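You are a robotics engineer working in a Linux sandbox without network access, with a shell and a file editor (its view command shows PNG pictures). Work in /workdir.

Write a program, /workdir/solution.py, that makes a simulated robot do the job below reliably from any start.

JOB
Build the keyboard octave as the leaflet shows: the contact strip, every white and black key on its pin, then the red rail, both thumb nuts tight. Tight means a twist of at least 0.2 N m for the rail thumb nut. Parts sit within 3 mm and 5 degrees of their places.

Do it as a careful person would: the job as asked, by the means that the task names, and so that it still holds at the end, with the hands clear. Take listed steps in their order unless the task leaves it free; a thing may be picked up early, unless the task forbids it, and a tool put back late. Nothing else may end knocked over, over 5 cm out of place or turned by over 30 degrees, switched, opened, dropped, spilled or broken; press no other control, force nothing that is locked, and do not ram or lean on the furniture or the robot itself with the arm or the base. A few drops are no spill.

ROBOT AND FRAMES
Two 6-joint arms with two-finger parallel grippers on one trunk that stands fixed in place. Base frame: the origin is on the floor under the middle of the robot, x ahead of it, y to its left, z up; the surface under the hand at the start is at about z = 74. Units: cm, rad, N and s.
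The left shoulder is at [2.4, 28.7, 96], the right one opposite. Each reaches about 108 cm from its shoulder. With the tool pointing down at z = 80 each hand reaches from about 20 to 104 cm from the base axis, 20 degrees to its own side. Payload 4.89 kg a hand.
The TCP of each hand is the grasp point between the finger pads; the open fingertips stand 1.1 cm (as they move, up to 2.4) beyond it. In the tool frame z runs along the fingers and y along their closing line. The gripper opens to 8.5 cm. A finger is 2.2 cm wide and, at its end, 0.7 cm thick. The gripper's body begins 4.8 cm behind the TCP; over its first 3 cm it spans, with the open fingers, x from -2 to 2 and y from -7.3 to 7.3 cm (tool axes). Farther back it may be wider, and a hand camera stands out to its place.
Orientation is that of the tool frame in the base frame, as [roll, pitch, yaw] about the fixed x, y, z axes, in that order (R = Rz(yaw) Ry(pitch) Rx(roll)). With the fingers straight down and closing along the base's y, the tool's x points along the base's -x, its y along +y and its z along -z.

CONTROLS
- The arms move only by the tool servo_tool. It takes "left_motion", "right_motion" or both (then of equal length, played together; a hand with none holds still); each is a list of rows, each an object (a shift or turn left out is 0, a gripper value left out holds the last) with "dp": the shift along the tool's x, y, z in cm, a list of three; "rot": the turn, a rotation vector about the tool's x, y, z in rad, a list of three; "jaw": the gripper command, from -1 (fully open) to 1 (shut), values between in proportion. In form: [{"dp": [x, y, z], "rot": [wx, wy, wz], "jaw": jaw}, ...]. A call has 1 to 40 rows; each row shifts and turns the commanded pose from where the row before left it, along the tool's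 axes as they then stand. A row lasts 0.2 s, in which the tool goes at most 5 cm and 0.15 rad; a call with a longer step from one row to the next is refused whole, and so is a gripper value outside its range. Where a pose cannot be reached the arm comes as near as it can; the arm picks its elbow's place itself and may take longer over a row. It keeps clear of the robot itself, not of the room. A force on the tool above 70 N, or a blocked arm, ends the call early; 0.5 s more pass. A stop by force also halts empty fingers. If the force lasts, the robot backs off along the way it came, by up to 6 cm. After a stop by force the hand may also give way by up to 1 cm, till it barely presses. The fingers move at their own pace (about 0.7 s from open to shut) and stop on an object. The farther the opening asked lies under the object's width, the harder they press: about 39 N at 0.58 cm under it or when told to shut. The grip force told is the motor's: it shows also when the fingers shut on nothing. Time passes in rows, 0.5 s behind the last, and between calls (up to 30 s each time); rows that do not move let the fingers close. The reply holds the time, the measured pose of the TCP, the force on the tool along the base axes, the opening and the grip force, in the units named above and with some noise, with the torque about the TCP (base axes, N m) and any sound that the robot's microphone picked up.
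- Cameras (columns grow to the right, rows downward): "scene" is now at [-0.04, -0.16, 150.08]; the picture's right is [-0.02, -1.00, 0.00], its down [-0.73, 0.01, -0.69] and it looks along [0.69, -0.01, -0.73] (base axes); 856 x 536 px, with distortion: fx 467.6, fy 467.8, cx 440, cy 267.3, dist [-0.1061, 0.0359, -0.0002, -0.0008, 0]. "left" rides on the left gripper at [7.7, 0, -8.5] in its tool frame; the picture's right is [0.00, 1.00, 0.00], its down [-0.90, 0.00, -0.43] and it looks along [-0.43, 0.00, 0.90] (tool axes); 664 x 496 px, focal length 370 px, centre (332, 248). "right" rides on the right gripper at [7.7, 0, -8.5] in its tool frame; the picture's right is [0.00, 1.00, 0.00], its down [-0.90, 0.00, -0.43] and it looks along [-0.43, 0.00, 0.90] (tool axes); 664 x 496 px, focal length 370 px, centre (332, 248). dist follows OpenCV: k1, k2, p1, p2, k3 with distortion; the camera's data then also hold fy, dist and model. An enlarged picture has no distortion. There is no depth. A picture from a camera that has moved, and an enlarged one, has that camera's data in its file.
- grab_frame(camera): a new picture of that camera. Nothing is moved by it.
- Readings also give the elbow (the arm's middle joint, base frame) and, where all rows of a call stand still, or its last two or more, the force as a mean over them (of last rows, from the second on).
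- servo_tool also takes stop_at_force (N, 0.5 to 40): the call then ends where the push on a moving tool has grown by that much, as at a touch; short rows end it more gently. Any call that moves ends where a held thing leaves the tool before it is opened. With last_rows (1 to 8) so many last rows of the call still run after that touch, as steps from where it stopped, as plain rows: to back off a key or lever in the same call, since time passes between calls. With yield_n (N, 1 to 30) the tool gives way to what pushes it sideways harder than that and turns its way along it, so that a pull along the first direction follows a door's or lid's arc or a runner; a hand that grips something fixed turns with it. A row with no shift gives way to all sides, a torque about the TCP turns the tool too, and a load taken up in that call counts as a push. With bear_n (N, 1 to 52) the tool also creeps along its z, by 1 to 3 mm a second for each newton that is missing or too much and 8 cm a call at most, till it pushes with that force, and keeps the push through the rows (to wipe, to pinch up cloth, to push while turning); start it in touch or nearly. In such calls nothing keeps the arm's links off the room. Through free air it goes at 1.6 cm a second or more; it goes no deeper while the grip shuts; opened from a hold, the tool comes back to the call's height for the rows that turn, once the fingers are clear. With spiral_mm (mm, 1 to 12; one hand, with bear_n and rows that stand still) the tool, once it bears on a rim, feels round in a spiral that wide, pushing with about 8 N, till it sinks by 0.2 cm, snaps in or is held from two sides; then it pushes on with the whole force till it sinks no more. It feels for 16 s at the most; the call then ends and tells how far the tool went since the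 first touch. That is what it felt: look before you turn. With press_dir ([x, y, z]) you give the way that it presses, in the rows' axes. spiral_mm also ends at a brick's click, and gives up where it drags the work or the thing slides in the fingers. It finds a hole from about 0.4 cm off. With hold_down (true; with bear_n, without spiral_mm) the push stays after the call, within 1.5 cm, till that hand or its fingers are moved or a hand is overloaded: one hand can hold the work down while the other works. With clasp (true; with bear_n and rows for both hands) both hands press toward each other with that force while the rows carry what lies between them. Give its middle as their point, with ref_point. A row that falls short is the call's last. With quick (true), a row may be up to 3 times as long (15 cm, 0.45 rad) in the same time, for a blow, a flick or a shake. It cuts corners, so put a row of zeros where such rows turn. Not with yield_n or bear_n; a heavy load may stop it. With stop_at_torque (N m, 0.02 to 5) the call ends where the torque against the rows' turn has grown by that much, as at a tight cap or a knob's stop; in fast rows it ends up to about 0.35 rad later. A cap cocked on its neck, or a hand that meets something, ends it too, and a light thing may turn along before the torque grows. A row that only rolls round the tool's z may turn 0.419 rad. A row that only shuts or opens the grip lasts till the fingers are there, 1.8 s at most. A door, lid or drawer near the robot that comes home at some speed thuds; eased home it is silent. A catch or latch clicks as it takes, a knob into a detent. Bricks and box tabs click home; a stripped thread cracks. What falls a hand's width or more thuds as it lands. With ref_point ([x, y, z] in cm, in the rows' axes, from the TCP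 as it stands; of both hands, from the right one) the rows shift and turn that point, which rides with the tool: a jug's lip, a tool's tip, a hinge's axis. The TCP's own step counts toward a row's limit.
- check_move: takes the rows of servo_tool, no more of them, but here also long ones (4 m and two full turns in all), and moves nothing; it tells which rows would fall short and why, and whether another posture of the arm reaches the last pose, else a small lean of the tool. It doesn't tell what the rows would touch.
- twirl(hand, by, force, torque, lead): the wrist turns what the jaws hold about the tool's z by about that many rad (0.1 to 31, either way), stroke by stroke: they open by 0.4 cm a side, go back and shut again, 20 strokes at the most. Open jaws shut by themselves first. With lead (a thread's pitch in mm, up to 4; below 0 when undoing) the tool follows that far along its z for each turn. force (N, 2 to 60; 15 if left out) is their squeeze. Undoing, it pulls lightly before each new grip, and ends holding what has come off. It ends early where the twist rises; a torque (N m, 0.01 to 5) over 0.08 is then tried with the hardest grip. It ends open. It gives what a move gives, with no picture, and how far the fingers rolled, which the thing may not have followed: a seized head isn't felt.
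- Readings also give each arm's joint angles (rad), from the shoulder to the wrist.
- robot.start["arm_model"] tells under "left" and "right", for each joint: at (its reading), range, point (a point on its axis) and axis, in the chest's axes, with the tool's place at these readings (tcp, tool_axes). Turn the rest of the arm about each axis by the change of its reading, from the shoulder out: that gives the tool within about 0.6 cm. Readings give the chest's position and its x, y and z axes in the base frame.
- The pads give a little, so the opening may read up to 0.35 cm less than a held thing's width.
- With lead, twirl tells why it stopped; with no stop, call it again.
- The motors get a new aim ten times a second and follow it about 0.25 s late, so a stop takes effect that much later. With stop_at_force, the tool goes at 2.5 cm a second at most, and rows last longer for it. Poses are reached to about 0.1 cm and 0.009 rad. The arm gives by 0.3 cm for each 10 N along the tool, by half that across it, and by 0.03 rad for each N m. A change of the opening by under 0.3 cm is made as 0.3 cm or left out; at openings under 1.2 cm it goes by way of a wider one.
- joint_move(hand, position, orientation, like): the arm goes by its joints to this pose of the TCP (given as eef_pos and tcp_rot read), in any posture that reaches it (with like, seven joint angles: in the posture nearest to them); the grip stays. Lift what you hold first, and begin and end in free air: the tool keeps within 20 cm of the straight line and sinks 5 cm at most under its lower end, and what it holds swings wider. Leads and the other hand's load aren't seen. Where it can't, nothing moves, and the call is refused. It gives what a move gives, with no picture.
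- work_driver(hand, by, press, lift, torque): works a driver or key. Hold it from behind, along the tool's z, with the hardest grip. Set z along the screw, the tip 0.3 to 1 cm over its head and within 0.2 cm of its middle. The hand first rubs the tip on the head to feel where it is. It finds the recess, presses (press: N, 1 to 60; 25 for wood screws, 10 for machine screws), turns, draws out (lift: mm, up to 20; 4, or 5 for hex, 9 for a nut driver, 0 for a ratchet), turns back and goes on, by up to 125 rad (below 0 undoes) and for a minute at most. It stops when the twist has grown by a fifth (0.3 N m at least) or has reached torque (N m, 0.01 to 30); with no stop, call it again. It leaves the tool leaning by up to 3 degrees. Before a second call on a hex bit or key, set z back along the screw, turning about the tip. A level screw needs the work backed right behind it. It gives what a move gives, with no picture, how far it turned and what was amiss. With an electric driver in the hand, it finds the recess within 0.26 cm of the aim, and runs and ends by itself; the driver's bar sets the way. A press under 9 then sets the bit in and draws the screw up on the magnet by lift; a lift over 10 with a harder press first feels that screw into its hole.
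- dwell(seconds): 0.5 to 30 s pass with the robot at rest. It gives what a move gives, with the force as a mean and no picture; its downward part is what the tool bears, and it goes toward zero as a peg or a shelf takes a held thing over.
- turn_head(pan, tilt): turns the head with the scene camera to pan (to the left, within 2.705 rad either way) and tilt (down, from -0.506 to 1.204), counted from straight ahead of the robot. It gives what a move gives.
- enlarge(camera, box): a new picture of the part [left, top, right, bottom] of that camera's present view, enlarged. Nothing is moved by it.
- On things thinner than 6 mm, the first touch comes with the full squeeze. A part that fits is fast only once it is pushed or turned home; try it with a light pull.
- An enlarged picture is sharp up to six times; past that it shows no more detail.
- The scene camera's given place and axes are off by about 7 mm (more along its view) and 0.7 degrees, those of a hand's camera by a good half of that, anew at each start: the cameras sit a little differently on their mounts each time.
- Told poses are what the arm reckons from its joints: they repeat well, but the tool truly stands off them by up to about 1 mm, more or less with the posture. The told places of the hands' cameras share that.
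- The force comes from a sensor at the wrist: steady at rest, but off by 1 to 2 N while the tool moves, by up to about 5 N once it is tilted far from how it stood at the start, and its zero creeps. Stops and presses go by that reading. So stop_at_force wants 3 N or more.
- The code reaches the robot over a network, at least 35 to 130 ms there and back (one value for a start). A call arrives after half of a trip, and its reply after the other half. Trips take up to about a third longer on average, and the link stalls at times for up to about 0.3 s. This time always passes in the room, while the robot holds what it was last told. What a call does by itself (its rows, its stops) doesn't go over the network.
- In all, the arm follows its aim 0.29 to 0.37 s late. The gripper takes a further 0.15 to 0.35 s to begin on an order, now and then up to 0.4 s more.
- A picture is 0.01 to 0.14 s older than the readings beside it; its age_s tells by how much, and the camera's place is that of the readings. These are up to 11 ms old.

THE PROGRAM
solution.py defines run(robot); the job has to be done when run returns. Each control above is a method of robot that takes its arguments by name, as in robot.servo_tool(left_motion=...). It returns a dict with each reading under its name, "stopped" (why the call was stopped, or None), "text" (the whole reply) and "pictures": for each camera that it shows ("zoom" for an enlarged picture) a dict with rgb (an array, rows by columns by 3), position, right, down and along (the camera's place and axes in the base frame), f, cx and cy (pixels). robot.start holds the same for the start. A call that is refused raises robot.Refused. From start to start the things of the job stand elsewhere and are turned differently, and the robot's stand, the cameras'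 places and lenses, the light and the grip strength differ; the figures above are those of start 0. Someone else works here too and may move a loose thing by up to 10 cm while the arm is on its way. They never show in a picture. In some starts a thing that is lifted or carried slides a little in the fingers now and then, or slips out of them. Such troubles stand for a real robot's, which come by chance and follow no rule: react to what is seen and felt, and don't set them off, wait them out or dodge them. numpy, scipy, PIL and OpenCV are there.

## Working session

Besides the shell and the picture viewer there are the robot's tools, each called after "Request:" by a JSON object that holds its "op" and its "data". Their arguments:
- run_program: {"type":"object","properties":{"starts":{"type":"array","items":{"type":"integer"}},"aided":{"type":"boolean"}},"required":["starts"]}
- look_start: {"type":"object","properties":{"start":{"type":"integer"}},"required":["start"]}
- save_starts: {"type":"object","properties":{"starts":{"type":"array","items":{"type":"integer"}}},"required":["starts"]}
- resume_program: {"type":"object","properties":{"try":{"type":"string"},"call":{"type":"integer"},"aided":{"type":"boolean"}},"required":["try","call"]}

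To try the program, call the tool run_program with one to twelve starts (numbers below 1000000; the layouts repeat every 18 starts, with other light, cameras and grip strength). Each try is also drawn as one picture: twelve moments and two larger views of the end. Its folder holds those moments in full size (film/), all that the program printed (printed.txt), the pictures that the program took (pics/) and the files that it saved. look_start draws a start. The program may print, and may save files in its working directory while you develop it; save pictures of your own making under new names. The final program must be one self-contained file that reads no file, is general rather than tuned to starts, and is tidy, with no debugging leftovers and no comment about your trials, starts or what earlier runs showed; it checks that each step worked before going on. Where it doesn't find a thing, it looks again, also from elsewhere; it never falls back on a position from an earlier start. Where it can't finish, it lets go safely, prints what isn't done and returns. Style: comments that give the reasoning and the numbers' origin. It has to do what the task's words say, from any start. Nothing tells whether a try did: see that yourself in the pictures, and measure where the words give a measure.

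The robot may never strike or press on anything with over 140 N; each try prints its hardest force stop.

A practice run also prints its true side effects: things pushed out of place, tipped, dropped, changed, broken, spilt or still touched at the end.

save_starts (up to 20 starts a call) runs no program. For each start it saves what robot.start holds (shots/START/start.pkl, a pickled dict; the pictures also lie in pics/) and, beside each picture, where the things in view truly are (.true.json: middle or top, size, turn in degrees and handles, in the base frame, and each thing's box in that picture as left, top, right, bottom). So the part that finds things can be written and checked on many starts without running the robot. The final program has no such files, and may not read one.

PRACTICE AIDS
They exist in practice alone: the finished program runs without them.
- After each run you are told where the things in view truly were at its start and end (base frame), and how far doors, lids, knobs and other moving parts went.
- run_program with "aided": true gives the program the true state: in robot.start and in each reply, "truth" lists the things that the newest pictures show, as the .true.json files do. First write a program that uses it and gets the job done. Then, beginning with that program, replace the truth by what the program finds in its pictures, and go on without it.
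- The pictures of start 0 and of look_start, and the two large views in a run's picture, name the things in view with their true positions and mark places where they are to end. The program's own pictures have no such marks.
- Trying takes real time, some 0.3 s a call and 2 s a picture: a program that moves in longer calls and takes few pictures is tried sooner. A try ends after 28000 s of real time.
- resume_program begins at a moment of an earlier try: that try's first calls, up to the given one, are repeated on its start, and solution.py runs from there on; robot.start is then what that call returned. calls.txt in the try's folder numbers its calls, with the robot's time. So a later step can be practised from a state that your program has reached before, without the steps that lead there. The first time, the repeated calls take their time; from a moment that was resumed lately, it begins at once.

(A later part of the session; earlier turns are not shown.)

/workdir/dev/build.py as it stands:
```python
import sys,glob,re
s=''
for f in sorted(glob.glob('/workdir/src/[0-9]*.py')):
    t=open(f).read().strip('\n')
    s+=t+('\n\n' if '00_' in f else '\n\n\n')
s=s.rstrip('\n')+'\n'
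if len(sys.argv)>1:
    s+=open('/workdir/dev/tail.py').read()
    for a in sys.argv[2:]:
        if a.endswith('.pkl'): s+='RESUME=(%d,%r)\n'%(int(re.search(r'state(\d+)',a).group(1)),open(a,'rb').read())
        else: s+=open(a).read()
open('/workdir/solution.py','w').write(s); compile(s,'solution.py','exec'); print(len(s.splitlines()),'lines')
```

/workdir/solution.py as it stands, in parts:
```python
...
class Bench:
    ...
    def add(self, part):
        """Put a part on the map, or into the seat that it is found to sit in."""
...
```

```bash
cd /workdir && cat src/55_grips.py
```

```text
# ----------------------------------------------------------------------------
# Grips. All that a shape allows are listed once, the plainest first; a plan is
# the first of them that is in reach and clear of everything, at both ends.
# ----------------------------------------------------------------------------

APPROACH = 5.0      # the hand comes in straight from this far, after a last look


@dataclass(eq=False)
class Grip:
    pose: np.ndarray    # of the tool in the part's frame, with the fingers shut on it
    width: float
    quarter: int        # which face of the part the hand comes from
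    cost: float


@lru_cache(maxsize=None)
def grips(family, shape, quarter):
    """Ways to hold a shape from above while the given face is up. Leaning about the
    closing line keeps the pads flat on the part, and gains reach: 6 cm at 15 degrees."""
    lying = rot_x(quarter * np.pi / 2) @ rigid(-shape.middle)
    points = carry(lying, Shape(shape.solids, spacing=0.1).points)
    aims = [(rigid((station, 0, 0)) @ rot_z(spin), 0, 0.3 * rank) for rank, station in enumerate(family.stations)
            for spin in np.arange(0, 6.2, 2 * np.pi / max(family.symmetry, 2))]
    if family is BLACKS and quarter % 2:
        # Close behind the board no finger fits beside such a key, but its raised part (7.55 long) fits the
        # jaws lengthwise: a little askew, so that one pad passes its tail and the other its sloping front.
        aims += [(rigid((-1.2, -quarter * out, 0)) @ rot_z(spin - quarter * askew), 7.55 + 0.8 * askew, 5 + out - 15 * askew)
                 for out in np.arange(0.8, 2.8, 0.05) for spin in (np.pi / 2, -np.pi / 2) for askew in (0.12, 0.07)]
    found = []
    for (aim, narrowest, cost), lean, deeper in itertools.product(aims, np.arange(-6, 7) * 0.15,
                                                                  [0] if quarter else (0, 0.2, -0.15)):
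        tool = aim @ rot_y(lean) @ DOWN
        x, y, z = carry(inv(tool), points).T
        if (abs(x) < 0.9).any():
            tip = z[abs(x) < 1.1].min() + (family.depth + deeper) / np.cos(lean)
            if quarter:     # the pads' lower corners stay above what the key lies on
                tip = min(tip, (points[:, 2].max() - 0.15 - 1.1 * abs(np.sin(lean))) / np.cos(lean))
            # The width has to be the same if the pads land 0.2 farther either way.
            sure, maybe = (y[(abs(x) < half) & (z < tip - 0.1)] for half in (0.9, 1.3))
            if len(sure) and max(narrowest, np.ptp(maybe) - 0.25) < np.ptp(sure) < FULL_OPEN - 0.65:
                width = np.ptp(sure)
                pose = inv(lying) @ tool @ rigid((0, sure.min() + width / 2, tip - tip_reach(width)))
                found.append(Grip(pose, width, quarter, cost + 3 * abs(lean) + 6 * lean ** 2 + 4 * abs(deeper)))
    return sorted(found, key=lambda grip: grip.cost)


@dataclass(eq=False)
class Pick:
    """A grip on a lying part. With a slant the hand comes in a little askew,
    and the part, being light, rolls square to the pads as they shut."""
    arm: Arm
    part: Part
    grip: Grip
    slant: float
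    play: float         # between each open pad and the part

    @property
    def opening(self):
        return min(self.grip.width + 2 * self.play, FULL_OPEN)

    @property
    def pose(self):
        pads = rigid((0, 0, tip_reach(self.grip.width) - 0.3))
        return self.part.pose @ self.grip.pose @ pads @ rot_x(self.slant) @ inv(pads)

    def reachable(self):
        return self.arm.reaches(self.pose, backed_off(self.pose, APPROACH), raised(self.pose, 3), spare=0.3)

    def clear_of(self, obstacles):
        """The fingers need more room while they go down than where they only close."""
        hands = [hand_at(self.pose, self.opening), hand_at(self.pose, self.grip.width)]
        return clear(hands, obstacles, 0.08) and clear([hand_at(backed_off(self.pose, 0.3), self.opening)],
                                                       [self.part, *obstacles], 0.2)


def picks(arms, part, most_slant):
    """The picks that are in reach, the plainest first."""
    options = []
    for arm, grip in itertools.product(arms, grips(part.family, part.shape, part.quarter)):
        far = norm(part.middle - arm.shoulder) / 30
        options += [(grip.cost + far + 8 * abs(slant) + (play < 0.5), Pick(arm, part, grip, slant, play))
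                    for slant in np.arange(-5, 6) * 0.12 if abs(slant) <= min(most_slant, 0.9 / grip.width)
                    for play in (0.6, 0.35)]
    ranked = [pick for _, pick in sorted(options, key=lambda option: option[0])]
    # A nearly straight elbow is less exact, so those picks come last.
    return (pick for roomy in (True, False) for pick in ranked
            if pick.arm.reaches(pick.pose) == roomy and pick.reachable())


NUT_OPENING = 3.6   # lets the pads pass round a nut's corners
RELEASE = 0.25      # each pad opens this far in the seat, where the next key is close by


def release_height(bench, seat, tool, width):
    """The lowest height above its seat at which the fingers can let go of a part, or None."""
    for height in np.arange(0, seat.drop + 0.01, 0.1):
        hands = [hand_at(raised(tool, height), width + 2 * play) for play in (0, RELEASE)]
        if clear(hands, bench.obstacles(), 0.07):
            return height
    return None


def seating(bench, arm, grip, seat):
    """The way round (a pose in the chassis' frame) in which a part so held can go in, or None."""
    options = []
    for turn in np.arange(seat.family.symmetry) * 2 * np.pi / seat.family.symmetry:
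        tool = bench.chassis.pose @ seat.pose @ rot_z(turn) @ grip.pose
        # From the robot's side the camera looks along a key to its hole, and sees the chassis beyond.
        # Nor is a white key pressed home at its head, which overhangs the bar.
        sees_hole = tool[0, 0] < 0.3 and grip.pose[0, 3] > -4 or seat.family is RAILS
        if sees_hole and arm.reaches(tool, raised(tool, seat.entry + 2.5)):
            options.append((tool[0, 0], turn, tool))
    for _, turn, tool in sorted(options, key=lambda option: option[0]):
        if release_height(bench, seat, tool, grip.width) is not None:
            return seat.pose @ rot_z(turn)
    return None


def direct_plan(bench, arms, part):
    """A pick, a seat and the way round for a part that can go straight in, or None."""
    if part.quarter:
        return None
    seats = [seat for seat in bench.open_seats(part.family) if seat.shape is part.shape]
    seats.sort(key=lambda seat: norm(bench.in_seat(seat).middle - part.middle))
    obstacles, ways = bench.obstacles(part), lru_cache(maxsize=None)(seating)
    for pick in picks(arms, part, 0.12):
        seat = next((seat for seat in seats if ways(bench, pick.arm, pick.grip, seat) is not None), None)
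        if seat and pick.clear_of(obstacles):
            return pick, seat, ways(bench, pick.arm, pick.grip, seat)
    return None


def free_spots(bench, overview, part, quarter):
    """Poses of a part on bare mat with room for the fingers, the handiest first:
    near the front, where both arms reach, and pointing the way it will go in."""
    lying = rot_x(quarter * np.pi / 2) @ rigid(-part.shape.middle)
    lying = raised(lying, -carry(lying, part.shape.corners)[:, 2].min())
    grid = box(np.arange(-12, 13, 2), np.arange(-34, 35, 2), np.arange(-3, 5) * np.pi / 4)
    cost = np.hypot(grid[:, 0] + 9, (grid[:, 1] + bench.mat.pose[1, 3]) / 2) / 6 + abs(grid[:, 2])
    room = box(np.linspace(-1, 1, 21) * (part.shape.radius + 0.5), np.linspace(-2.6, 2.6, 9), [0])
    things = [thing for thing in bench.things(part) if thing.shape is not BOARD]
    for x, y, yaw in grid[cost.argsort()]:
        spot = bench.mat.pose @ rigid((x, y, 0), (0, 0, yaw))
        if (blueness(overview.colours(overview.project(carry(spot, room)[None]))).mean() > 0.93
                and clear([Body(part.shape, spot @ lying)], things, 2.0)):
            yield spot @ lying


def put_down_plan(bench, overview, arms, arm, part, grip):
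    """Where a part so held can be laid, such that the next step with it will work; or None."""
    obstacles = bench.obstacles(part)
    for spot in itertools.islice(free_spots(bench, overview, part, grip.quarter), 300):
        tool = spot @ grip.pose
        if (arm.reaches(tool, backed_off(tool, APPROACH))
                and clear([hand_at(tool, grip.width), hand_at(tool, grip.width + 1)], obstacles, 0.03)
                and (grip.quarter or direct_plan(bench, arms, Part(part.shape, spot, part.family)))):
            return spot
    return None


def handover_plan(bench, overview, arms, part):
    """For a key on its side or back: a pick, the other hand's grip a quarter turn nearer
    its top, and a pose low over the mat where both hands lean 45 degrees to their own side."""
    quarter, obstacles = part.quarter - np.sign(part.quarter), bench.obstacles(part)
    poses = [raised(spot, 4.5) @ rot_x((part.quarter - quarter) * np.pi / 4)
             for spot in itertools.islice(free_spots(bench, overview, part, quarter), 60)]

    @lru_cache(maxsize=None)
    def suiting(arm, grip):
        return {index for index, tool in enumerate(pose @ grip.pose for pose in poses)
                if tool[1, 2] * arm.side < -0.5 and arm.reaches(tool, backed_off(tool, APPROACH))
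                and clear([hand_at(tool, 4)], obstacles, 1.2)}

    @lru_cache(maxsize=None)
    def apart(*both):
        return Body.gap(*(hand_at(grip.pose, grip.width + 1.2) for grip in both)) > 1.5

    seconds = [grip for grip in grips(part.family, part.shape, quarter) if grip.cost < 2]
    for pick in picks(arms, part, 0):
        taker = next(arm for arm in arms if arm is not pick.arm)
        if pick.grip.width < 3 and pick.clear_of(obstacles):
            for second in seconds:
                suited = suiting(pick.arm, pick.grip) & suiting(taker, second)
                if suited and apart(pick.grip, second):
                    return pick, Pick(taker, part, second, 0, 0.6), poses[min(suited)]
    return None


def stroke_plan(bench, arms, seat):
    """The arm, grip and range of headings that turn a nut fastest. A hand that
    has to lean to get there circles about the stud, in shorter and slower strokes."""
    nut, options = bench.in_seat(seat), []
    obstacles = [thing for thing in bench.things() if norm(thing.middle - nut.middle) > 0.1]
    for arm, grip in itertools.product(arms, grips(NUTS, NUT, 0)):
        lean, middle, half = grip.pose[0, 2], arm.radial(nut.middle), 0.0
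        if grip.pose[1, 1] > 0.99 and lean > -0.01:
            while half < 2.6:
                tools = [nut.pose @ rot_z(middle + side * (half + 0.1)) @ grip.pose for side in (-1, 1)]
                if not (arm.reaches(*tools) and clear([hand_at(tool, NUT_OPENING) for tool in tools], obstacles, 0.1)):
                    break
                half += 0.1
            turn = 0.14 if lean > 0.01 else 0.3     # per row; only a pure roll may go faster
            seconds = 4 * half * 0.2 / turn + 4     # there and back, and the jaws' time
            options.append((half / seconds / (1 + 0.2 * grip.cost), arm, grip, middle + half, middle - half, turn))
    speed, *plan = max(options, key=lambda option: option[0])
    if speed == 0:
        raise Trouble(f"the {seat.name} is out of reach")
    return plan
```

```bash
cd /workdir && sed -n 1,260p src/60_job.py
```

```text
# ----------------------------------------------------------------------------
# The job
# ----------------------------------------------------------------------------

TIGHT = 0.3         # N m; half as much again as asked, and under the 0.4 at which the pads ride off a nut
PATIENCE = 600      # s without a part added; the slowest step, turning a key over, takes a third of it
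PITCH = 0.1         # of the studs' thread
# Where to aim in turn when a part lands on its pins; a hole finds its pin from about 0.12 off.
NUDGES = ((0, 0), (0, 0), (0, 0.07), (0, -0.07), (0.13, 0), (-0.13, 0))


class Job:
    def __init__(self, robot):
        self.robot = robot
        self.arms = [Arm(robot, "left"), Arm(robot, "right")]
        self.head = Body(None, np.eye(4))       # the head camera's mount
        self.scene = None                       # the head's whole view, for aiming enlargements
        self.bench = None
        self.doubted = []                       # (family, pose) of parts to look at again
        self.grip = None                        # on the part that is being carried

    # ------------------------------------------------------------------ moving

    def park(self, arm):
        if norm(difference(arm.pose, arm.home)) > 1:
            self.go(arm, arm.home, None if arm.load else 0)

    def travel(self, arm, goal, opening=None):
        """Only one hand is over the bench, unless the other holds something out."""
        for other in self.arms:
            if other is not arm and not other.load:
                self.park(other)
        self.go(arm, goal, opening)

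    def go(self, arm, goal, opening):
        """Up, across and down: as low as passes clear, so that what slips out does not fall far."""
        obstacles = self.bench.obstacles() if self.bench else []
        obstacles += [body for other in self.arms if other is not arm
                      for body in other.bodies(other.pose, other.opening)]
        for back, top in itertools.product((0, 12), TABLE_Z + np.array([0, 9, 10.5, 12, 14, 17, 22, 28])):
            # Rising a little toward the robot keeps a stretched arm in reach.
            first, last = (rigid(max(top - pose[2, 3], 0) * np.array([-0.2, 0, 1])) @ pose for pose in (arm.pose, goal))
            way = [first, rigid((-back, 0, 0)) @ first, rigid((-back, 0, 0)) @ last, last]
            poses = [pose for a, b in zip(way, way[1:]) for pose in arm.path(a, b, 2, 0.15)]
            if all(clear(arm.bodies(pose, max(arm.opening, opening or 0)), obstacles, 1.1) for pose in poses):
                break
        else:
            raise Trouble(f"the {arm.name} arm finds no clear way")
        goals = [pose for pose in way if not np.allclose(pose, arm.pose)]
        arm.move(*goals, goal, opening=opening, step=3 if arm.load else 4.5)

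    # ----------------------------------------------------------------- looking

    def zoom(self, points):
        """An enlarged head picture that takes in the points."""
        pixels = self.scene.project(points)
        middle, half = (pixels.max(0) + pixels.min(0)) / 2, np.maximum(np.ptp(pixels, axis=0), self.scene.size / 6) / 2
        corners = np.clip([middle - half, middle + half], 0, self.scene.size)
        reply = self.robot.enlarge(camera="scene", box=[int(n) for n in corners.flat])
        return View(reply["pictures"]["zoom"], self.head, [hand_at(arm.pose, arm.opening) for arm in self.arms])

    def head_view(self, area):
        """A head picture of an area of the table, with both hands out of the way."""
        for arm in self.arms:
            self.park(arm)
        return self.zoom(box(area[:2], area[2:], (TABLE_Z, TABLE_Z + 6)))

    def chassis_view(self, chassis):
        return self.zoom(carry(chassis.pose, box((-8, 8), (-12, 12), (0, 8))))

    def hand_view(self, arm, target, distance, yaw, asides=(0,), lean=0.0):
        """A hand picture of the target, from the first of these angles aside that has room."""
        obstacles = self.bench.obstacles()
        for aside in asides:
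            for pose in arm.viewpoints(target, distance, yaw, aside, lean):
                if clear([hand_at(pose, 0)], obstacles, 1.5):
                    self.travel(arm, pose, 0)
                    return arm.look()
        return None

    def sound_chassis(self):
        """The head may misjudge the chassis' distance by 4 cm. Find it from close by, and its height by touch."""
        chassis = self.bench.chassis
        arm, (x, y, z) = self.nearest_arm(chassis.middle), chassis.pose[:3, 3]
        view = self.hand_view(arm, chassis.middle, 35, 0)
        if view is None:
            raise Trouble("the chassis is out of reach")
        chassis.pose = find_chassis(view, CHASSIS, (x - 16, x + 16, y - 18, y + 18), z, rise=1).pose
        chassis.pose[2, 3] = z
        touching = chassis.pose @ rigid((1.7, 3 * arm.side, tip_reach(0))) @ DOWN     # between the two bars
        self.travel(arm, raised(touching, 3), 0)
        if not arm.feel(raised(touching, -1.5), force=4, step=0.2):
            raise Trouble("the chassis is not where it seemed to be")
        chassis.pose = raised(chassis.pose, arm.pose[2, 3] - touching[2, 3])
        arm.move(raised(arm.pose, 3), step=1.5, rest=0)

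    def find_bench(self):
        """Find the mat and the chassis, and true up all three cameras on the chassis."""
        within_reach, top = (45, 115, -62, 62), TABLE_Z + BOARD_THICKNESS
        for pan, tilt in ((0, 0.76), (0.35, 0.85), (-0.35, 0.85), (0, 0.6)):
            self.robot.turn_head(pan=pan, tilt=tilt)
            self.head.pose = np.eye(4)
            self.scene = View(self.robot.grab_frame(camera="scene")["pictures"]["scene"], self.head)
            try:
                wide = self.head_view(within_reach)
                x, y = find_mat(wide, within_reach, top)
                chassis = find_chassis(wide, CHASSIS, (x - 17, x + 17, y - 39, y + 39), top + PLATE_THICKNESS)
                mat, seen, enlarged = Body(MAT, rigid((x, y, top))), chassis.middle, self.chassis_view(chassis)
                self.bench = Bench(chassis, mat)
                self.sound_chassis()
                for arm in self.arms:
                    angles = ((0, 0.35, 0), (0, -0.35, 0), (-1.1 * arm.side, 0, 0), (0.5 * arm.side, 0, 0.4))
                    views = [self.hand_view(arm, chassis.pose[:3, 3], 29, yaw, [aside], lean) for yaw, aside, lean in angles]
                    calibrate([view for view in views if view], chassis)
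                calibrate_head(wide, enlarged, chassis, seen)
                top = chassis.pose[2, 3] - PLATE_THICKNESS
                mat.pose = rigid((*find_mat(wide, within_reach, top), top), (0, 0, heading(chassis.pose)))
                return snap([wide], mat, level_motions(mat.pose, 1, 1, 0.03), [chassis], blueness)
            except Trouble as trouble:
                print("Looking again:", trouble)
                self.draw_back()
        self.bench = None
        raise Trouble("the chassis was not found")

    def follow_chassis(self, view):
        """The chassis stands loose on the mat. Take its place from a head view if it has plainly moved."""
        chassis, work = self.bench.chassis, self.bench.work()
        with suppress(Trouble):
            found = find_chassis(view, work.shape, self.bench.area(), chassis.pose[2, 3])
            fit([view], {work: looseness(work.pose, 0.3, 0.01, 0.005, 1e-4)}, reaches=(3, 2))
            if evidence([view], found)[0] > 1.25 * evidence([view], work)[0]:
                chassis.pose = found.pose

    def nearest_arm(self, point):
        return min(self.arms, key=lambda arm: norm(point - arm.shoulder))

    def inspect(self, family, spot):
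        """Look at a spot from both sides, and put the part that lies there on the map."""
        bench, arm, views, seen = self.bench, self.nearest_arm(spot[:3, 3]), [], []
        radial = arm.radial(spot[:3, 3])
        yaw = radial if family is NUTS else radial + wrap(2 * (heading(spot) - radial)) / 2
        for side in (arm.side, -arm.side):
            x, y, z = target = spot[:3, 3]
            view = self.hand_view(arm, target, 21 + 0.7 * family.shapes[0].radius, yaw, side * np.array([0.42, 0.25, 0.1]))
            found = [(answer - norm(pose[:3, 3] - target) / 12, pose)
                     for answer, pose in (proposals(view, family, (x - 15, x + 15, y - 15, y + 15), z) if view else [])
                     if norm(pose[:3, 3] - target) < 6 and not bench.explains(view, pose[:3, 3], bench.known(family))]
            if view and bench.is_over_chassis(target):
                found.append((0.3, spot))   # among its like, a key does not stand out by colour
            if not found:
                return []
            spot = max(found, key=lambda option: option[0])[1]
            views.append(view), seen.append(spot)
        turn = heading(seen[0]) + wrap(2 * (heading(seen[1]) - heading(seen[0]))) / 4
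        axis = rigid((seen[0][:3, 3] + seen[1][:3, 3]) / 2, (0, 0, turn))
        shapes = [shape for shape in family.shapes if any(seat.shape is shape for seat in bench.open_seats(family))]
        part = identify(views, family, shapes, axis, [thing for thing in bench.things() if thing.gap(Body(shapes[0], axis)) < 4])
        if part:
            bench.add(part)
        return views

    def sweep(self):
        """Hand pictures from straight above that cover the whole bench."""
        x, y, z = self.bench.mat.pose[:3, 3]
        targets = [np.array([x + ahead, y + aside, z]) for aside in (36, 12, -12, -36) for ahead in (-14, 11)]
        views = [self.hand_view(self.nearest_arm(target), target, 38, 0) for target in targets]
        return [view for view in views if view]

    def survey(self, family):
        """Search until the family is complete: where a part was last, then with the head, then with the hands."""
        bench, spots, close_views = self.bench, [], []
        while self.doubted:
            self.inspect(*self.doubted.pop())
        for stage, look in enumerate((lambda: [self.head_view(bench.area())], list, self.sweep, list, list, list)):
            if bench.missing(family) <= 0:
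                break
            for view, kind in itertools.product(look(), STEPS):
                if bench.missing(kind) > 0:
                    spots += [(answer, kind, pose, view)
                              for answer, pose in proposals(view, kind, bench.area(), TABLE_Z + 2.3)]
            # The plate mirrors things, so the chassis is the last place to search.
            chosen, ruled_out = [], bench.assembly() if stage < 4 else []
            for _, kind, pose, view in sorted(spots, key=lambda spot: -spot[0]):
                rivals = [other[:3, 3] for same, other in chosen if same is kind]
                if (len(rivals) < bench.missing(kind) and all(norm(pose[:3, 3] - other) > 2 for other in rivals)
                        and not bench.explains(view, pose[:3, 3], ruled_out + bench.known(kind))):
                    chosen.append((kind, pose))
            for kind, pose in sorted(chosen, key=lambda spot: spot[1][1, 3]):
                close_views += self.inspect(kind, pose)
                spots = [spot for spot in spots if spot[1] is not kind or norm(spot[2][:3, 3] - pose[:3, 3]) > 2]
        if len(close_views) > 20:       # enough of them show the board's edge, which keys lie close to
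            snap(close_views, bench.mat, level_motions(bench.mat.pose, 0.9, 0.9, 0.015), bench.loose, blueness)
            fit(close_views, {bench.mat: looseness(bench.mat.pose, 0.3, 0.01, 0.005, 1e-4)}, bench.loose, (2, 2))
        if bench.missing(family) == len(bench.open_seats(family)) > 0:
            raise Trouble(f"a {family.name} is nowhere to be seen")

    # ---------------------------------------------------------------- handling

    def doubt(self, part):
        """Take a part off the map, and note where it should have come to lie."""
        bench, (x, y, z) = self.bench, part.middle
        if part in bench.loose:
            bench.loose.remove(part)
        z = TABLE_Z + 2.3 if not bench.is_over_chassis(part.middle) else min(z, bench.chassis.pose[2, 3] + 3.5)
        self.doubted.append((part.family, rigid((x, y, z), (0, 0, heading(part.pose)))))

    def take(self, pick):
        """Make sure that the part is still where it was, and grip it."""
        arm, part, face = pick.arm, pick.part, rot_x(pick.grip.quarter * np.pi / 2)
        self.travel(arm, backed_off(pick.pose, APPROACH), pick.opening)
        others = self.bench.things(part) + [hand_at(other.pose, other.opening) for other in self.arms if other.load]
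        view, expected = arm.look(), part.middle
        snap([view], part, level_motions(face, 1.5, 0.5, 0.04), others)
        fit([view], {part: looseness(face, 0.5, 0.01, 0.05, 0.003)}, others, (4, 3, 2, 2))
        pose = pick.pose
        try:
            if evidence([view], part, others)[1] < 0.55 or norm(part.middle - expected) > 0.8:
                raise Trouble(f"a {part.family.name} is not where it was")
            arm.feel(backed_off(pose, 2.5), pose, force=5, step=0.4)
            if norm(arm.pose[:3, 3] - pose[:3, 3]) > 0.3:
                raise Trouble(f"something is in the way of a {part.family.name}")
            arm.set_jaws(0)
            if not -0.4 < arm.opening - pick.grip.width < 0.25:     # the pads give by up to 0.35
                raise Trouble(f"the fingers missed a {part.family.name}")
        except Trouble:
            if part in self.bench.loose:
                self.doubt(part)
            raise
        if part in self.bench.loose:
            self.bench.loose.remove(part)
        arm.load, arm.held, self.grip = part, inv(pick.grip.pose), pick.grip

    def pick_up(self, pick):
        self.take(pick)
        pick.arm.move(raised(pick.arm.pose, 3), step=1, rest=0)

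    def let_go(self, arm, play):
        arm.load = None
        arm.set_jaws(self.grip.width + 2 * play)

    def put_down(self, arm, overview):
        """Lay the held part on a free spot of the mat."""
        part = arm.load
        spot = put_down_plan(self.bench, overview, self.arms, arm, part, self.grip)
        if spot is None:
            raise Trouble(f"there is no room to lay a {part.family.name} down")
        self.travel(arm, raised(spot, 3) @ inv(arm.held))
        arm.feel(raised(spot, -0.5) @ inv(arm.held), force=4, step=0.2)
        self.let_go(arm, 0.5)
        self.doubt(part)
        arm.move(backed_off(arm.pose, APPROACH), step=1.5, rest=0)

    def turn_over(self, overview, first, second, pose):
        """Pass a key from one hand to the other, which holds it a quarter turn nearer upright."""
        giver = first.arm
        self.pick_up(first)
        self.travel(giver, pose @ inv(giver.held))
        self.take(second)
        giver.load = None
        giver.set_jaws(first.grip.width + 1.2)
```

```bash
cd /workdir && sed -n 261,520p src/60_job.py; cat dev/tail.py
```

```text
        giver.move(backed_off(giver.pose, APPROACH + 2), step=1.5, rest=0)
        self.put_down(second.arm, overview)

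    def prepare(self, parts):
        """None of these parts can go straight in: turn one upright, or lay it somewhere handier."""
        view = self.head_view(self.bench.area())
        for part in parts:
            plan = part.quarter and handover_plan(self.bench, view, self.arms, part)
            if plan:
                return self.turn_over(view, *plan)
            obstacles = self.bench.obstacles(part)
            for pick in itertools.islice((pick for pick in picks(self.arms, part, 0.6) if pick.clear_of(obstacles)), 20):
                if put_down_plan(self.bench, view, self.arms, pick.arm, part, pick.grip) is not None:
                    self.pick_up(pick)
                    return self.put_down(pick.arm, view)
        for part in parts:
            self.doubt(part)
        raise Trouble("no part can be gripped as it lies")

    # -------------------------------------------------------------- assembling

    def measure_load(self, arm):
        """See how the held part stands to the chassis. The hand's camera looks down on it and the
        head's from the front; both are trued up on the chassis first, so that their errors cancel."""
        chassis, work, part = self.bench.chassis, self.bench.work(), arm.load
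        close, views = arm.look(), []
        for view in (close, self.chassis_view(chassis)):
            seen = apparent(view, work, [part])
            if seen is not None:
                if view is close:
                    chassis.pose = work.pose = rigid((*seen[:2, 3], chassis.pose[2, 3]), (0, 0, heading(seen)))
                view.mount = Body(None, inv(view.told) @ work.pose @ inv(seen) @ view.pose)
                views.append(view)
        if not views:
            raise Trouble("the chassis is not where it was")
        part.pose = find_in_fingers(views, part, arm.pose, self.grip, [work])
        arm.held = inv(arm.pose) @ part.pose

    def insert(self, arm, seat, place):
        """Lower the held part onto its pins, until it is down or the fingers have no more room."""
        bench = self.bench

        def tool(height, nudge=(0, 0)):
            return bench.chassis.pose @ rigid((*nudge, height)) @ place @ inv(arm.held)

        def height():
            """Of the underside's highest corner; a part that lands on a pin may tip in the fingers."""
            return carry(inv(bench.chassis.pose @ place) @ arm.load.pose, seat.shape.corners * (1, 1, 0))[:, 2].max()

        self.travel(arm, tool(seat.entry + 2))
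        for nudge in NUDGES:
            self.measure_load(arm)
            lowest = release_height(bench, seat, tool(0), self.grip.width)
            if lowest is None or not arm.reaches(tool(0), spare=0.3):
                raise Trouble(f"the {seat.name} has slid too far in the fingers")
            # The rows of the second call start from a new reading, which takes out the joints' slack.
            arm.move(tool(seat.entry + 0.4, nudge), step=1)
            stopped = arm.feel(tool(lowest, nudge), force=7, step=0.13)
            if stopped and lowest + 0.3 < height() < seat.entry - 0.4:
                # It is on its pins but binds. The stop has let the hand give way, so go on from there.
                arm.feel(raised(arm.pose, lowest - height()), force=9, step=0.13)
            self.measure_load(arm)
            if height() < seat.drop + 0.25:
                return tool(0)
            arm.move(raised(arm.pose, seat.entry + 0.8 - min(height(), seat.entry)), step=1)
        raise Trouble(f"the {seat.name} does not go onto its pins")

    def press_home(self, arm, seat, tool):
        """Push on the part's top with shut fingers; how far above its place they come to rest."""
        arm.move(raised(tool, seat.family.depth + 2), step=1.5, rest=0)
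        arm.set_jaws(0)
        touched = arm.feel(raised(tool, seat.family.depth - 0.6), force=5, step=0.2)
        height = hand_at(arm.pose, 0).gap(self.bench.in_seat(seat))
        arm.move(raised(arm.pose, 3), step=1.5, rest=0)
        return height if touched else np.inf

    def screw_down(self, seat):
        """Run the nut down in strokes, and tighten it in small steps once it resists."""
        arm, grip, start, end, turn = stroke_plan(self.bench, self.arms, seat)
        nut, middle = self.bench.in_seat(seat), (start + end) / 2

        def tool(angle):
            """The hand at a heading about the stud; it sinks with the thread as it turns."""
            return raised(nut.pose, PITCH * (angle - end) / (2 * np.pi)) @ rot_z(angle) @ grip.pose

        def swing(begin, goal, **options):
            angles = np.linspace(begin, goal, int(abs(goal - begin) / turn) + 2)[1:]
            return arm.play([tool(angle) for angle in angles], origin=tool(begin), **options)

        def take_hold():
            arm.move(tool(start), rest=0)
            arm.set_jaws(0)
            if arm.opening < 1:     # no more than the stud
                self.bench.filled.remove(seat)
                self.doubt(Part(NUT, nut.pose, NUTS))
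                raise Trouble(f"the {seat.name} is not on its stud")

        def go_back():
            arm.set_jaws(NUT_OPENING)
            swing(middle + wrap(heading(inv(nut.pose) @ arm.pose @ inv(grip.pose)) - middle), start)

        def tighten():
            """The most twist that the nut takes. The pads roll up to 0.7 rad on its knurl before they bite."""
            idle, twists = arm.twist(nut.middle), []
            take_hold()
            for angle in np.arange(start, max(start - 1.3, end + 0.07), -0.07):
                swing(angle, angle - 0.07)
                twists.append(arm.twist(nut.middle) - idle)
                if twists[-1] > TIGHT:
                    break
            go_back()
            return max(twists)

        self.travel(arm, raised(tool(start), 3.5), NUT_OPENING)
        arm.feel(tool(start), force=5, step=0.4)
        if norm(difference(arm.pose, tool(start))[:3]) > 0.3:
            raise Trouble(f"something is in the way of the {seat.name}")
        # The nut has 6.3 turns to go; the rest is for what the pads lose in each stroke.
        for _ in range(int(10 * 2 * np.pi / (start - end))):
            take_hold()
            resisted = swing(start, end, stop_at_torque=0.15)
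            go_back()
            twist = tighten() if resisted else 0
            if twist > TIGHT - 0.06:
                if self.press_home(arm, seat, tool(start)) > 0.3:
                    raise Trouble(f"the {seat.name} binds above the rail")
                print(f"The {seat.name} is tight at {twist:.2f} N m.")
                return self.bench.tight.append(seat)
        raise Trouble(f"the {seat.name} does not get tight")

    def fit_one(self, family):
        """Bring one part of the family into its seat, or one step nearer to it."""
        bench = self.bench
        parts = sorted((part for part in bench.loose if part.family is family),
                       key=lambda part: norm(part.middle - bench.chassis.middle))
        if self.doubted or not parts:
            return self.survey(family)
        surplus = [part for part in parts if sum(other.shape is part.shape for other in parts)
                   > sum(seat.shape is part.shape for seat in bench.open_seats(family))]
        for part in surplus:
            self.doubt(part)
        if surplus:
            raise Trouble(f"one {family.name} has been taken for another kind")
        plan = next(filter(None, (direct_plan(bench, self.arms, part) for part in parts)), None)
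        if plan is None:
            return self.prepare(parts)
        pick, seat, place = plan
        arm = pick.arm
        self.pick_up(pick)
        tool = self.insert(arm, seat, place)
        self.let_go(arm, RELEASE)
        if abs(self.press_home(arm, seat, tool) - seat.proud) > 0.3:
            self.doubt(pick.part)
            raise Trouble(f"the {seat.name} did not go down")
        bench.filled.append(seat)

    def draw_back(self):
        """Lift both hands off the work, after noting what they no longer hold."""
        for arm in self.arms:
            arm.note(self.robot.dwell(seconds=0.5))
            if arm.load and arm.opening < self.grip.width - 0.5:
                self.doubt(arm.load)
                arm.load = None
            if not arm.load and 0.5 < arm.opening < FULL_OPEN - 1:
                arm.set_jaws(arm.opening + 0.6)
            if arm.pose[2, 3] < TABLE_Z + 13:
                arm.play(arm.route([raised(arm.pose, 3)], 1, 0.1))

    def recover(self):
        """Get both hands empty, and make sure of the chassis."""
        self.draw_back()
        if self.bench:
            view = self.head_view(self.bench.area())
            self.follow_chassis(view)
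            for arm in self.arms:
                if arm.load:
                    self.put_down(arm, view)

    def next_step(self):
        """What is to be done next in the leaflet's order, or None."""
        if self.bench is None:
            return self.find_bench
        for seat in SEATS:
            if seat not in self.bench.filled:
                return lambda: self.fit_one(seat.family)
            if seat.family is NUTS and seat not in self.bench.tight:
                return lambda: self.screw_down(seat)
        return None

    def clock(self):
        return max(arm.reply["clock"] for arm in self.arms)

    def build(self):
        """Work through the leaflet, for as long as it gets on."""
        left, deadline, shaken = None, np.inf, False
        while self.clock() < deadline:
            try:
                if shaken:
                    self.recover()
                shaken, step = False, self.next_step()
                if step is None:
                    return
                step()
            except Trouble as trouble:
                print("Setback:", trouble)
                shaken = True
            if left is None or len(self.undone()) < left:
                left, deadline = len(self.undone()), self.clock() + PATIENCE

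    def undone(self):
        filled, tight = (self.bench.filled, self.bench.tight) if self.bench else ((), ())
        return ([seat.name for seat in SEATS if seat not in filled]
                + ["tightening the " + seat.name for seat in SEATS if seat.family is NUTS and seat not in tight])

    def leave(self):
        """End with the hands empty and clear. What cannot be laid on the mat is set down where it is."""
        with suppress(Trouble):
            if self.undone():
                self.recover()
        for arm in self.arms:
            with suppress(Trouble):
                if arm.load:
                    arm.feel(raised(arm.pose, TABLE_Z - arm.pose[2, 3]), force=4, step=0.4)
                    self.let_go(arm, 0.5)
                    arm.move(raised(arm.pose, 5))
                self.park(arm)


def run(robot):
    job = Job(robot)
    try:
        job.build()
    finally:
        job.leave()
        print("Not done: " + ", ".join(job.undone()) if job.undone() else "The octave is built and both nuts are tight.")


# ============================ DEV TAIL ============================
import pickle as _pk, time as _time, os as _os
np.set_printoptions(precision=2,suppress=True,linewidth=150)
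_LOG=open('trace.txt','w'); _ST={'n':0,'clock':0,'truth':{}}
def _t(*a): print('[%d %.0f]'%(_ST['n'],_ST['clock']),*a,file=_LOG,flush=True)
LIMIT=2100
class _Proxy:
    def __init__(s,r): s._r=r; s.start=r.start; s.Refused=r.Refused; s.calls=[]
    def __getattr__(s,name):
        f=getattr(s._r,name)
        def g(**k):
            _ST['n']+=1
            if _ST['clock']>LIMIT: raise SystemError('dev time limit')
            try: r=f(**k)
            except Exception as e: _t('REFUSED',name,e); raise
            _ST['clock']=r.get('clock',_ST['clock'])
            s.calls.append((_ST['n'],name,k,{a:b for a,b in r.items() if a not in('pictures','truth')}))
            if r.get('truth'): _ST['truth']=r['truth']
            if r.get('stopped'):
                h='left' if 'left_motion' in k else 'right'
                _t('   stop',r['stopped'][11:75],r[h+'_eef_pos'],r[h+'_force'])
            if 'heard' in r.get('text','') or 'sound' in r.get('text',''): _t('   SOUND',[l for l in r['text'].splitlines() if 'heard' in l or 'sound' in l])
            return r
        return g
_vi=View.__init__
def _vinit(s,p,m,h=()): _vi(s,p,m,h); s.rgb=p['rgb']; s.n=_ST['n']; _ST['view']=s
View.__init__=_vinit
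def _draw(v,bodies,name,others=(),scale=1.5):
    im=cv2.resize((255*(v.rgb/255.)**.75).astype(np.uint8),None,fx=scale,fy=scale,interpolation=cv2.INTER_CUBIC)
    for l in outlines([v],bodies,others):
        off,w=l.offsets(2); ok=(w>0)&(abs(off)<1.2)
        for uv,col in ((l.pixels[ok],(0,255,0)),(l.pixels[~ok],(255,0,0))):
            for u in uv:
                if abs(u).max()<5000: cv2.circle(im,tuple((((u+.5)*scale-.5)*16).astype(int)),13,col,-1,cv2.LINE_AA,4)
    cv2.imwrite('o%03d_%s.jpg'%(v.n,name),im[...,::-1])
def _gd(pick):
    g=pick.grip.pose; t=carry(g,[0,0,tip_reach(pick.grip.width)])
    return '%s x%.1f z%.2f lean%.2f fl%d sl%.2f pl%.2f w%.2f'%(pick.arm.name[0],t[0],t[2],np.arcsin(g[0,2]),g[0,0]>0,pick.slant,pick.play,pick.grip.width)
def _pd(p): return '%s%s %s h%.0f r%.0f p%.0f'%(p.family.name,p.family.shapes.index(p.shape),p.middle,np.degrees(heading(p.pose)),np.degrees(p.roll),np.degrees(np.arcsin(p.pose[2,0])))
def _wrap(name,before=None,after=None):
    f=getattr(Job,name)
    def g(s,*a,**k):
        c=before(s,*a,**k) if before else None; r=None
        try:
            r=f(s,*a,**k); return r
        except Trouble as e:
            _t('  !',name,e); raise
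        finally:
            if after:
                try: after(s,c,r,*a,**k)
                except Exception as e: _t('trace failed',name,repr(e))
    setattr(Job,name,g)
def _near(p):
    T=_ST['truth'] or []
    if not len(T): return ''
    t=min(T,key=lambda t:norm(np.array(t['centre'])-p.middle)); return 'true %s %s yaw%s tilt%s'%(t['name'][:12],t['centre'],t['yaw'],t['tilt'])
def _a_bench(s,c,r):
    _t('bench',s.bench.chassis.pose[:3,3],'%.3f'%heading(s.bench.chassis.pose),s.bench.mat.pose[:3,3],[difference(np.eye(4),a.mount.pose)*[1,1,1,57,57,57] for a in s.arms],difference(np.eye(4),s.head.pose)*[1,1,1,57,57,57])
_wrap('find_bench',None,_a_bench)
def _a_insp(s,c,r,fam,spot):
    new=[p for p in s.bench.loose if p not in c]
    _t('inspect',fam.name,spot[:2,3],'->',[(_pd(p),_near(p)) for p in new])
_wrap('inspect',lambda s,*a:list(s.bench.loose),_a_insp)
_wrap('survey',lambda s,f:_t('survey',f.name),lambda s,c,r,f:_t(' missing',[s.bench.missing(k) for k in STEPS],'mat',s.bench.mat.pose[:3,3]))
_wrap('sweep',lambda s:_t('SWEEP'))
def _b_take(s,pick): _t('take',_pd(pick.part),_gd(pick)); return pick.part.pose
def _a_take(s,c,r,pick):
    _t('  took: refit',difference(c,pick.part.pose)*[1,1,1,57,57,57],'open %.2f'%pick.arm.opening,'off',difference(pick.pose,pick.arm.pose)*[1,1,1,57,57,57],_near(pick.part))
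_wrap('take',_b_take,_a_take)
_fif=find_in_fingers
def find_in_fingers(views,part,tool,grip,others):
    _ST['ml']=dict(views=views,before=part.pose,tool=tool,grip=grip.pose,n=_ST['n']); return _fif(views,part,tool,grip,others)
def _a_ml(s,c,r,arm):
    m=_ST.pop('ml'); V=m['views']; W=s.bench.work(); seat,place=_ST['seat']; P=inv(s.bench.chassis.pose)@arm.load.pose; D=[1,1,1,57,57,57]
    _t('  load',difference(inv(s.grip.pose),arm.held)*D,'ev',np.array([evidence([v],arm.load,[W])[1] for v in V]+[evidence([v],W,[arm.load])[1] for v in V]),'REL',np.r_[P[:3,3]-place[:3,3],rotvec(P@inv(place))]*D,'ch',s.bench.chassis.pose[:2,3],'%.1f'%np.degrees(heading(W.pose)),'open %.2f'%arm.opening,_near(arm.load)[-32:])
    _ST.setdefault('held',[]).append(dict(n=m['n'],before=m['before'],tool=m['tool'],grip=m['grip'],after=arm.load.pose,seat=SEATS.index(seat),place=place,filled=[SEATS.index(x) for x in s.bench.filled],ch0=c,ch=W.pose,arm=arm.name))
_wrap('measure_load',lambda s,arm:s.bench.chassis.pose,_a_ml)
_wrap('insert',lambda s,arm,seat,place:(_t('insert',seat.name,place[:3,3]),_ST.update(seat=(seat,place))))
_wrap('press_home',None,lambda s,c,r,arm,seat,tool:_t('  pressed %.2f'%r))
_wrap('put_down',lambda s,arm,v:_t('put_down',arm.name))
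_wrap('turn_over',lambda s,v,a,b,p:_t('turn_over',_gd(a),'|',_gd(b),p[:3,3]))
_wrap('recover',lambda s:_t('recover'))
_wrap('screw_down',lambda s,seat:_t('screw',seat.name))
_tw=Arm.twist
def _twist(a,axis):
    r=_tw(a,axis); _t('  twist %.3f'%r,'open %.2f'%a.opening,a.reply[a.name+'_force']); return r
Arm.twist=_twist
_wrap('sound_chassis',lambda s:s.bench.chassis.pose[:3,3],lambda s,c,r:_t('sounded',c,s.bench.chassis.pose[:3,3]))
_wrap('go'); _wrap('follow_chassis',None,lambda s,c,r,v:_t('  chassis',s.bench.chassis.pose[:2,3]))
_ns=Job.next_step
def _next(s):
    if s.bench is not None:
        enc=lambda b:(b.pose,)+((STEPS.index(b.family),b.family.shapes.index(b.shape)) if isinstance(b,Part) else ())
        _pk.dump(dict(head=s.head.pose,mounts=[a.mount.pose for a in s.arms],chassis=s.bench.chassis.pose,mat=s.bench.mat.pose,loose=[enc(p) for p in s.bench.loose],
            filled=[SEATS.index(x) for x in s.bench.filled],tight=[SEATS.index(x) for x in s.bench.tight],doubted=[(STEPS.index(f),p) for f,p in s.doubted],model=s.robot.start['arm_model']),open('state%03d.pkl'%_ST['n'],'wb'))
        _t('state saved; filled',len(s.bench.filled))
    return _ns(s)
Job.next_step=_next
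RESUME=None
_ji=Job.__init__
def _jinit(s,robot):
    if RESUME:
        d=_pk.loads(RESUME[1]); _ST['n']=RESUME[0]; robot.start=dict(robot.start); robot.start['arm_model']=d['model']
    _ji(s,robot)
    if RESUME:
        s.head.pose=d['head']; s.scene=View(robot.grab_frame(camera='scene')['pictures']['scene'],s.head)
        for a,m in zip(s.arms,d['mounts']): a.mount.pose=m
        s.bench=B=Bench(Body(CHASSIS,d['chassis']),Body(MAT,d['mat']))
        B.loose=[Part(STEPS[f].shapes[k],p,STEPS[f]) for p,f,k in d['loose']]; B.filled=[SEATS[i] for i in d['filled']]; B.tight=[SEATS[i] for i in d['tight']]
        s.doubted=[(STEPS[f],p) for f,p in d['doubted']]
Job.__init__=_jinit
_run=run
def run(robot):
    P=_Proxy(robot)
    try: _run(P)
    finally:
        _t('END'); _pk.dump(P.calls,open('calls.pkl','wb')); _pk.dump(_ST.get('held'),open('held.pkl','wb'))
```

```bash
cd /workdir && cat > dev/names.py <<'EOF'
import symtable,builtins,sys,ast
src=open(sys.argv[1] if len(sys.argv)>1 else 'solution.py').read()
top=symtable.symtable(src,'s','exec')
defined={s.get_name() for s in top.get_symbols() if s.is_assigned() or s.is_imported() or s.is_namespace()}
used=set()
def walk(t):
    for s in t.get_symbols():
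        if s.is_referenced() and (s.is_global() or t is top):
            used.add(s.get_name())
            if s.get_name() not in defined and not hasattr(builtins,s.get_name()): print('undefined',s.get_name(),'in',t.get_name())
        elif t is not top and t.get_type()=='function' and s.is_local() and not s.is_referenced() and not s.get_name().startswith(('_','.')):
            if not any(s.get_name() in [x.get_name() for x in c.get_symbols()] for c in t.get_children()): print('unused local',s.get_name(),'in',t.get_name())
    for c in t.get_children(): walk(c)
walk(top)
print('unused globals',defined-used)
tree=ast.parse(src); attrs={n.attr for n in ast.walk(tree) if isinstance(n,ast.Attribute)}
print('unused methods',[f.name for c in ast.walk(tree) if isinstance(c,ast.ClassDef) for f in c.body if isinstance(f,ast.FunctionDef) and f.name not in attrs and not f.name.startswith('__')])
print('long',[(i+1,len(l)) for i,l in enumerate(src.splitlines()) if len(l)>120])
EOF
python dev/build.py && python dev/names.py && python dev/build.py dev
```

```text
1662 lines
unused local x in peg
unused local y in peg
unused local radius in peg
unused local sides in peg
unused local face in __init__
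unused local other in __init__
unused local half in hand_shape
unused local side in hand_shape
unused local bodies in outlines
unused local others in outlines
unused local expected in fit
unused local contrast in snap
unused local beside in bar_probes
unused local end in bar_probes
unused local g in lambda
unused local g in lambda
unused local b in lambda
unused local shape in find_chassis
unused local self in open_seats
unused local family in open_seats
unused local family in known
unused local self in explains
unused local most_slant in picks
unused local grip in picks
unused local far in picks
unused local tool in release_height
unused local width in release_height
unused local arm in suiting
unused local x in sweep
unused local y in sweep
unused local z in sweep
unused local filled in undone
unused local tight in undone
unused globals {'run', 'STUD_Y', '_', 'key_seat'}
unused methods []
long [(868, 125), (984, 125), (1280, 125), (1311, 123), (1324, 129), (1439, 121), (1662, 121)]
1781 lines
```

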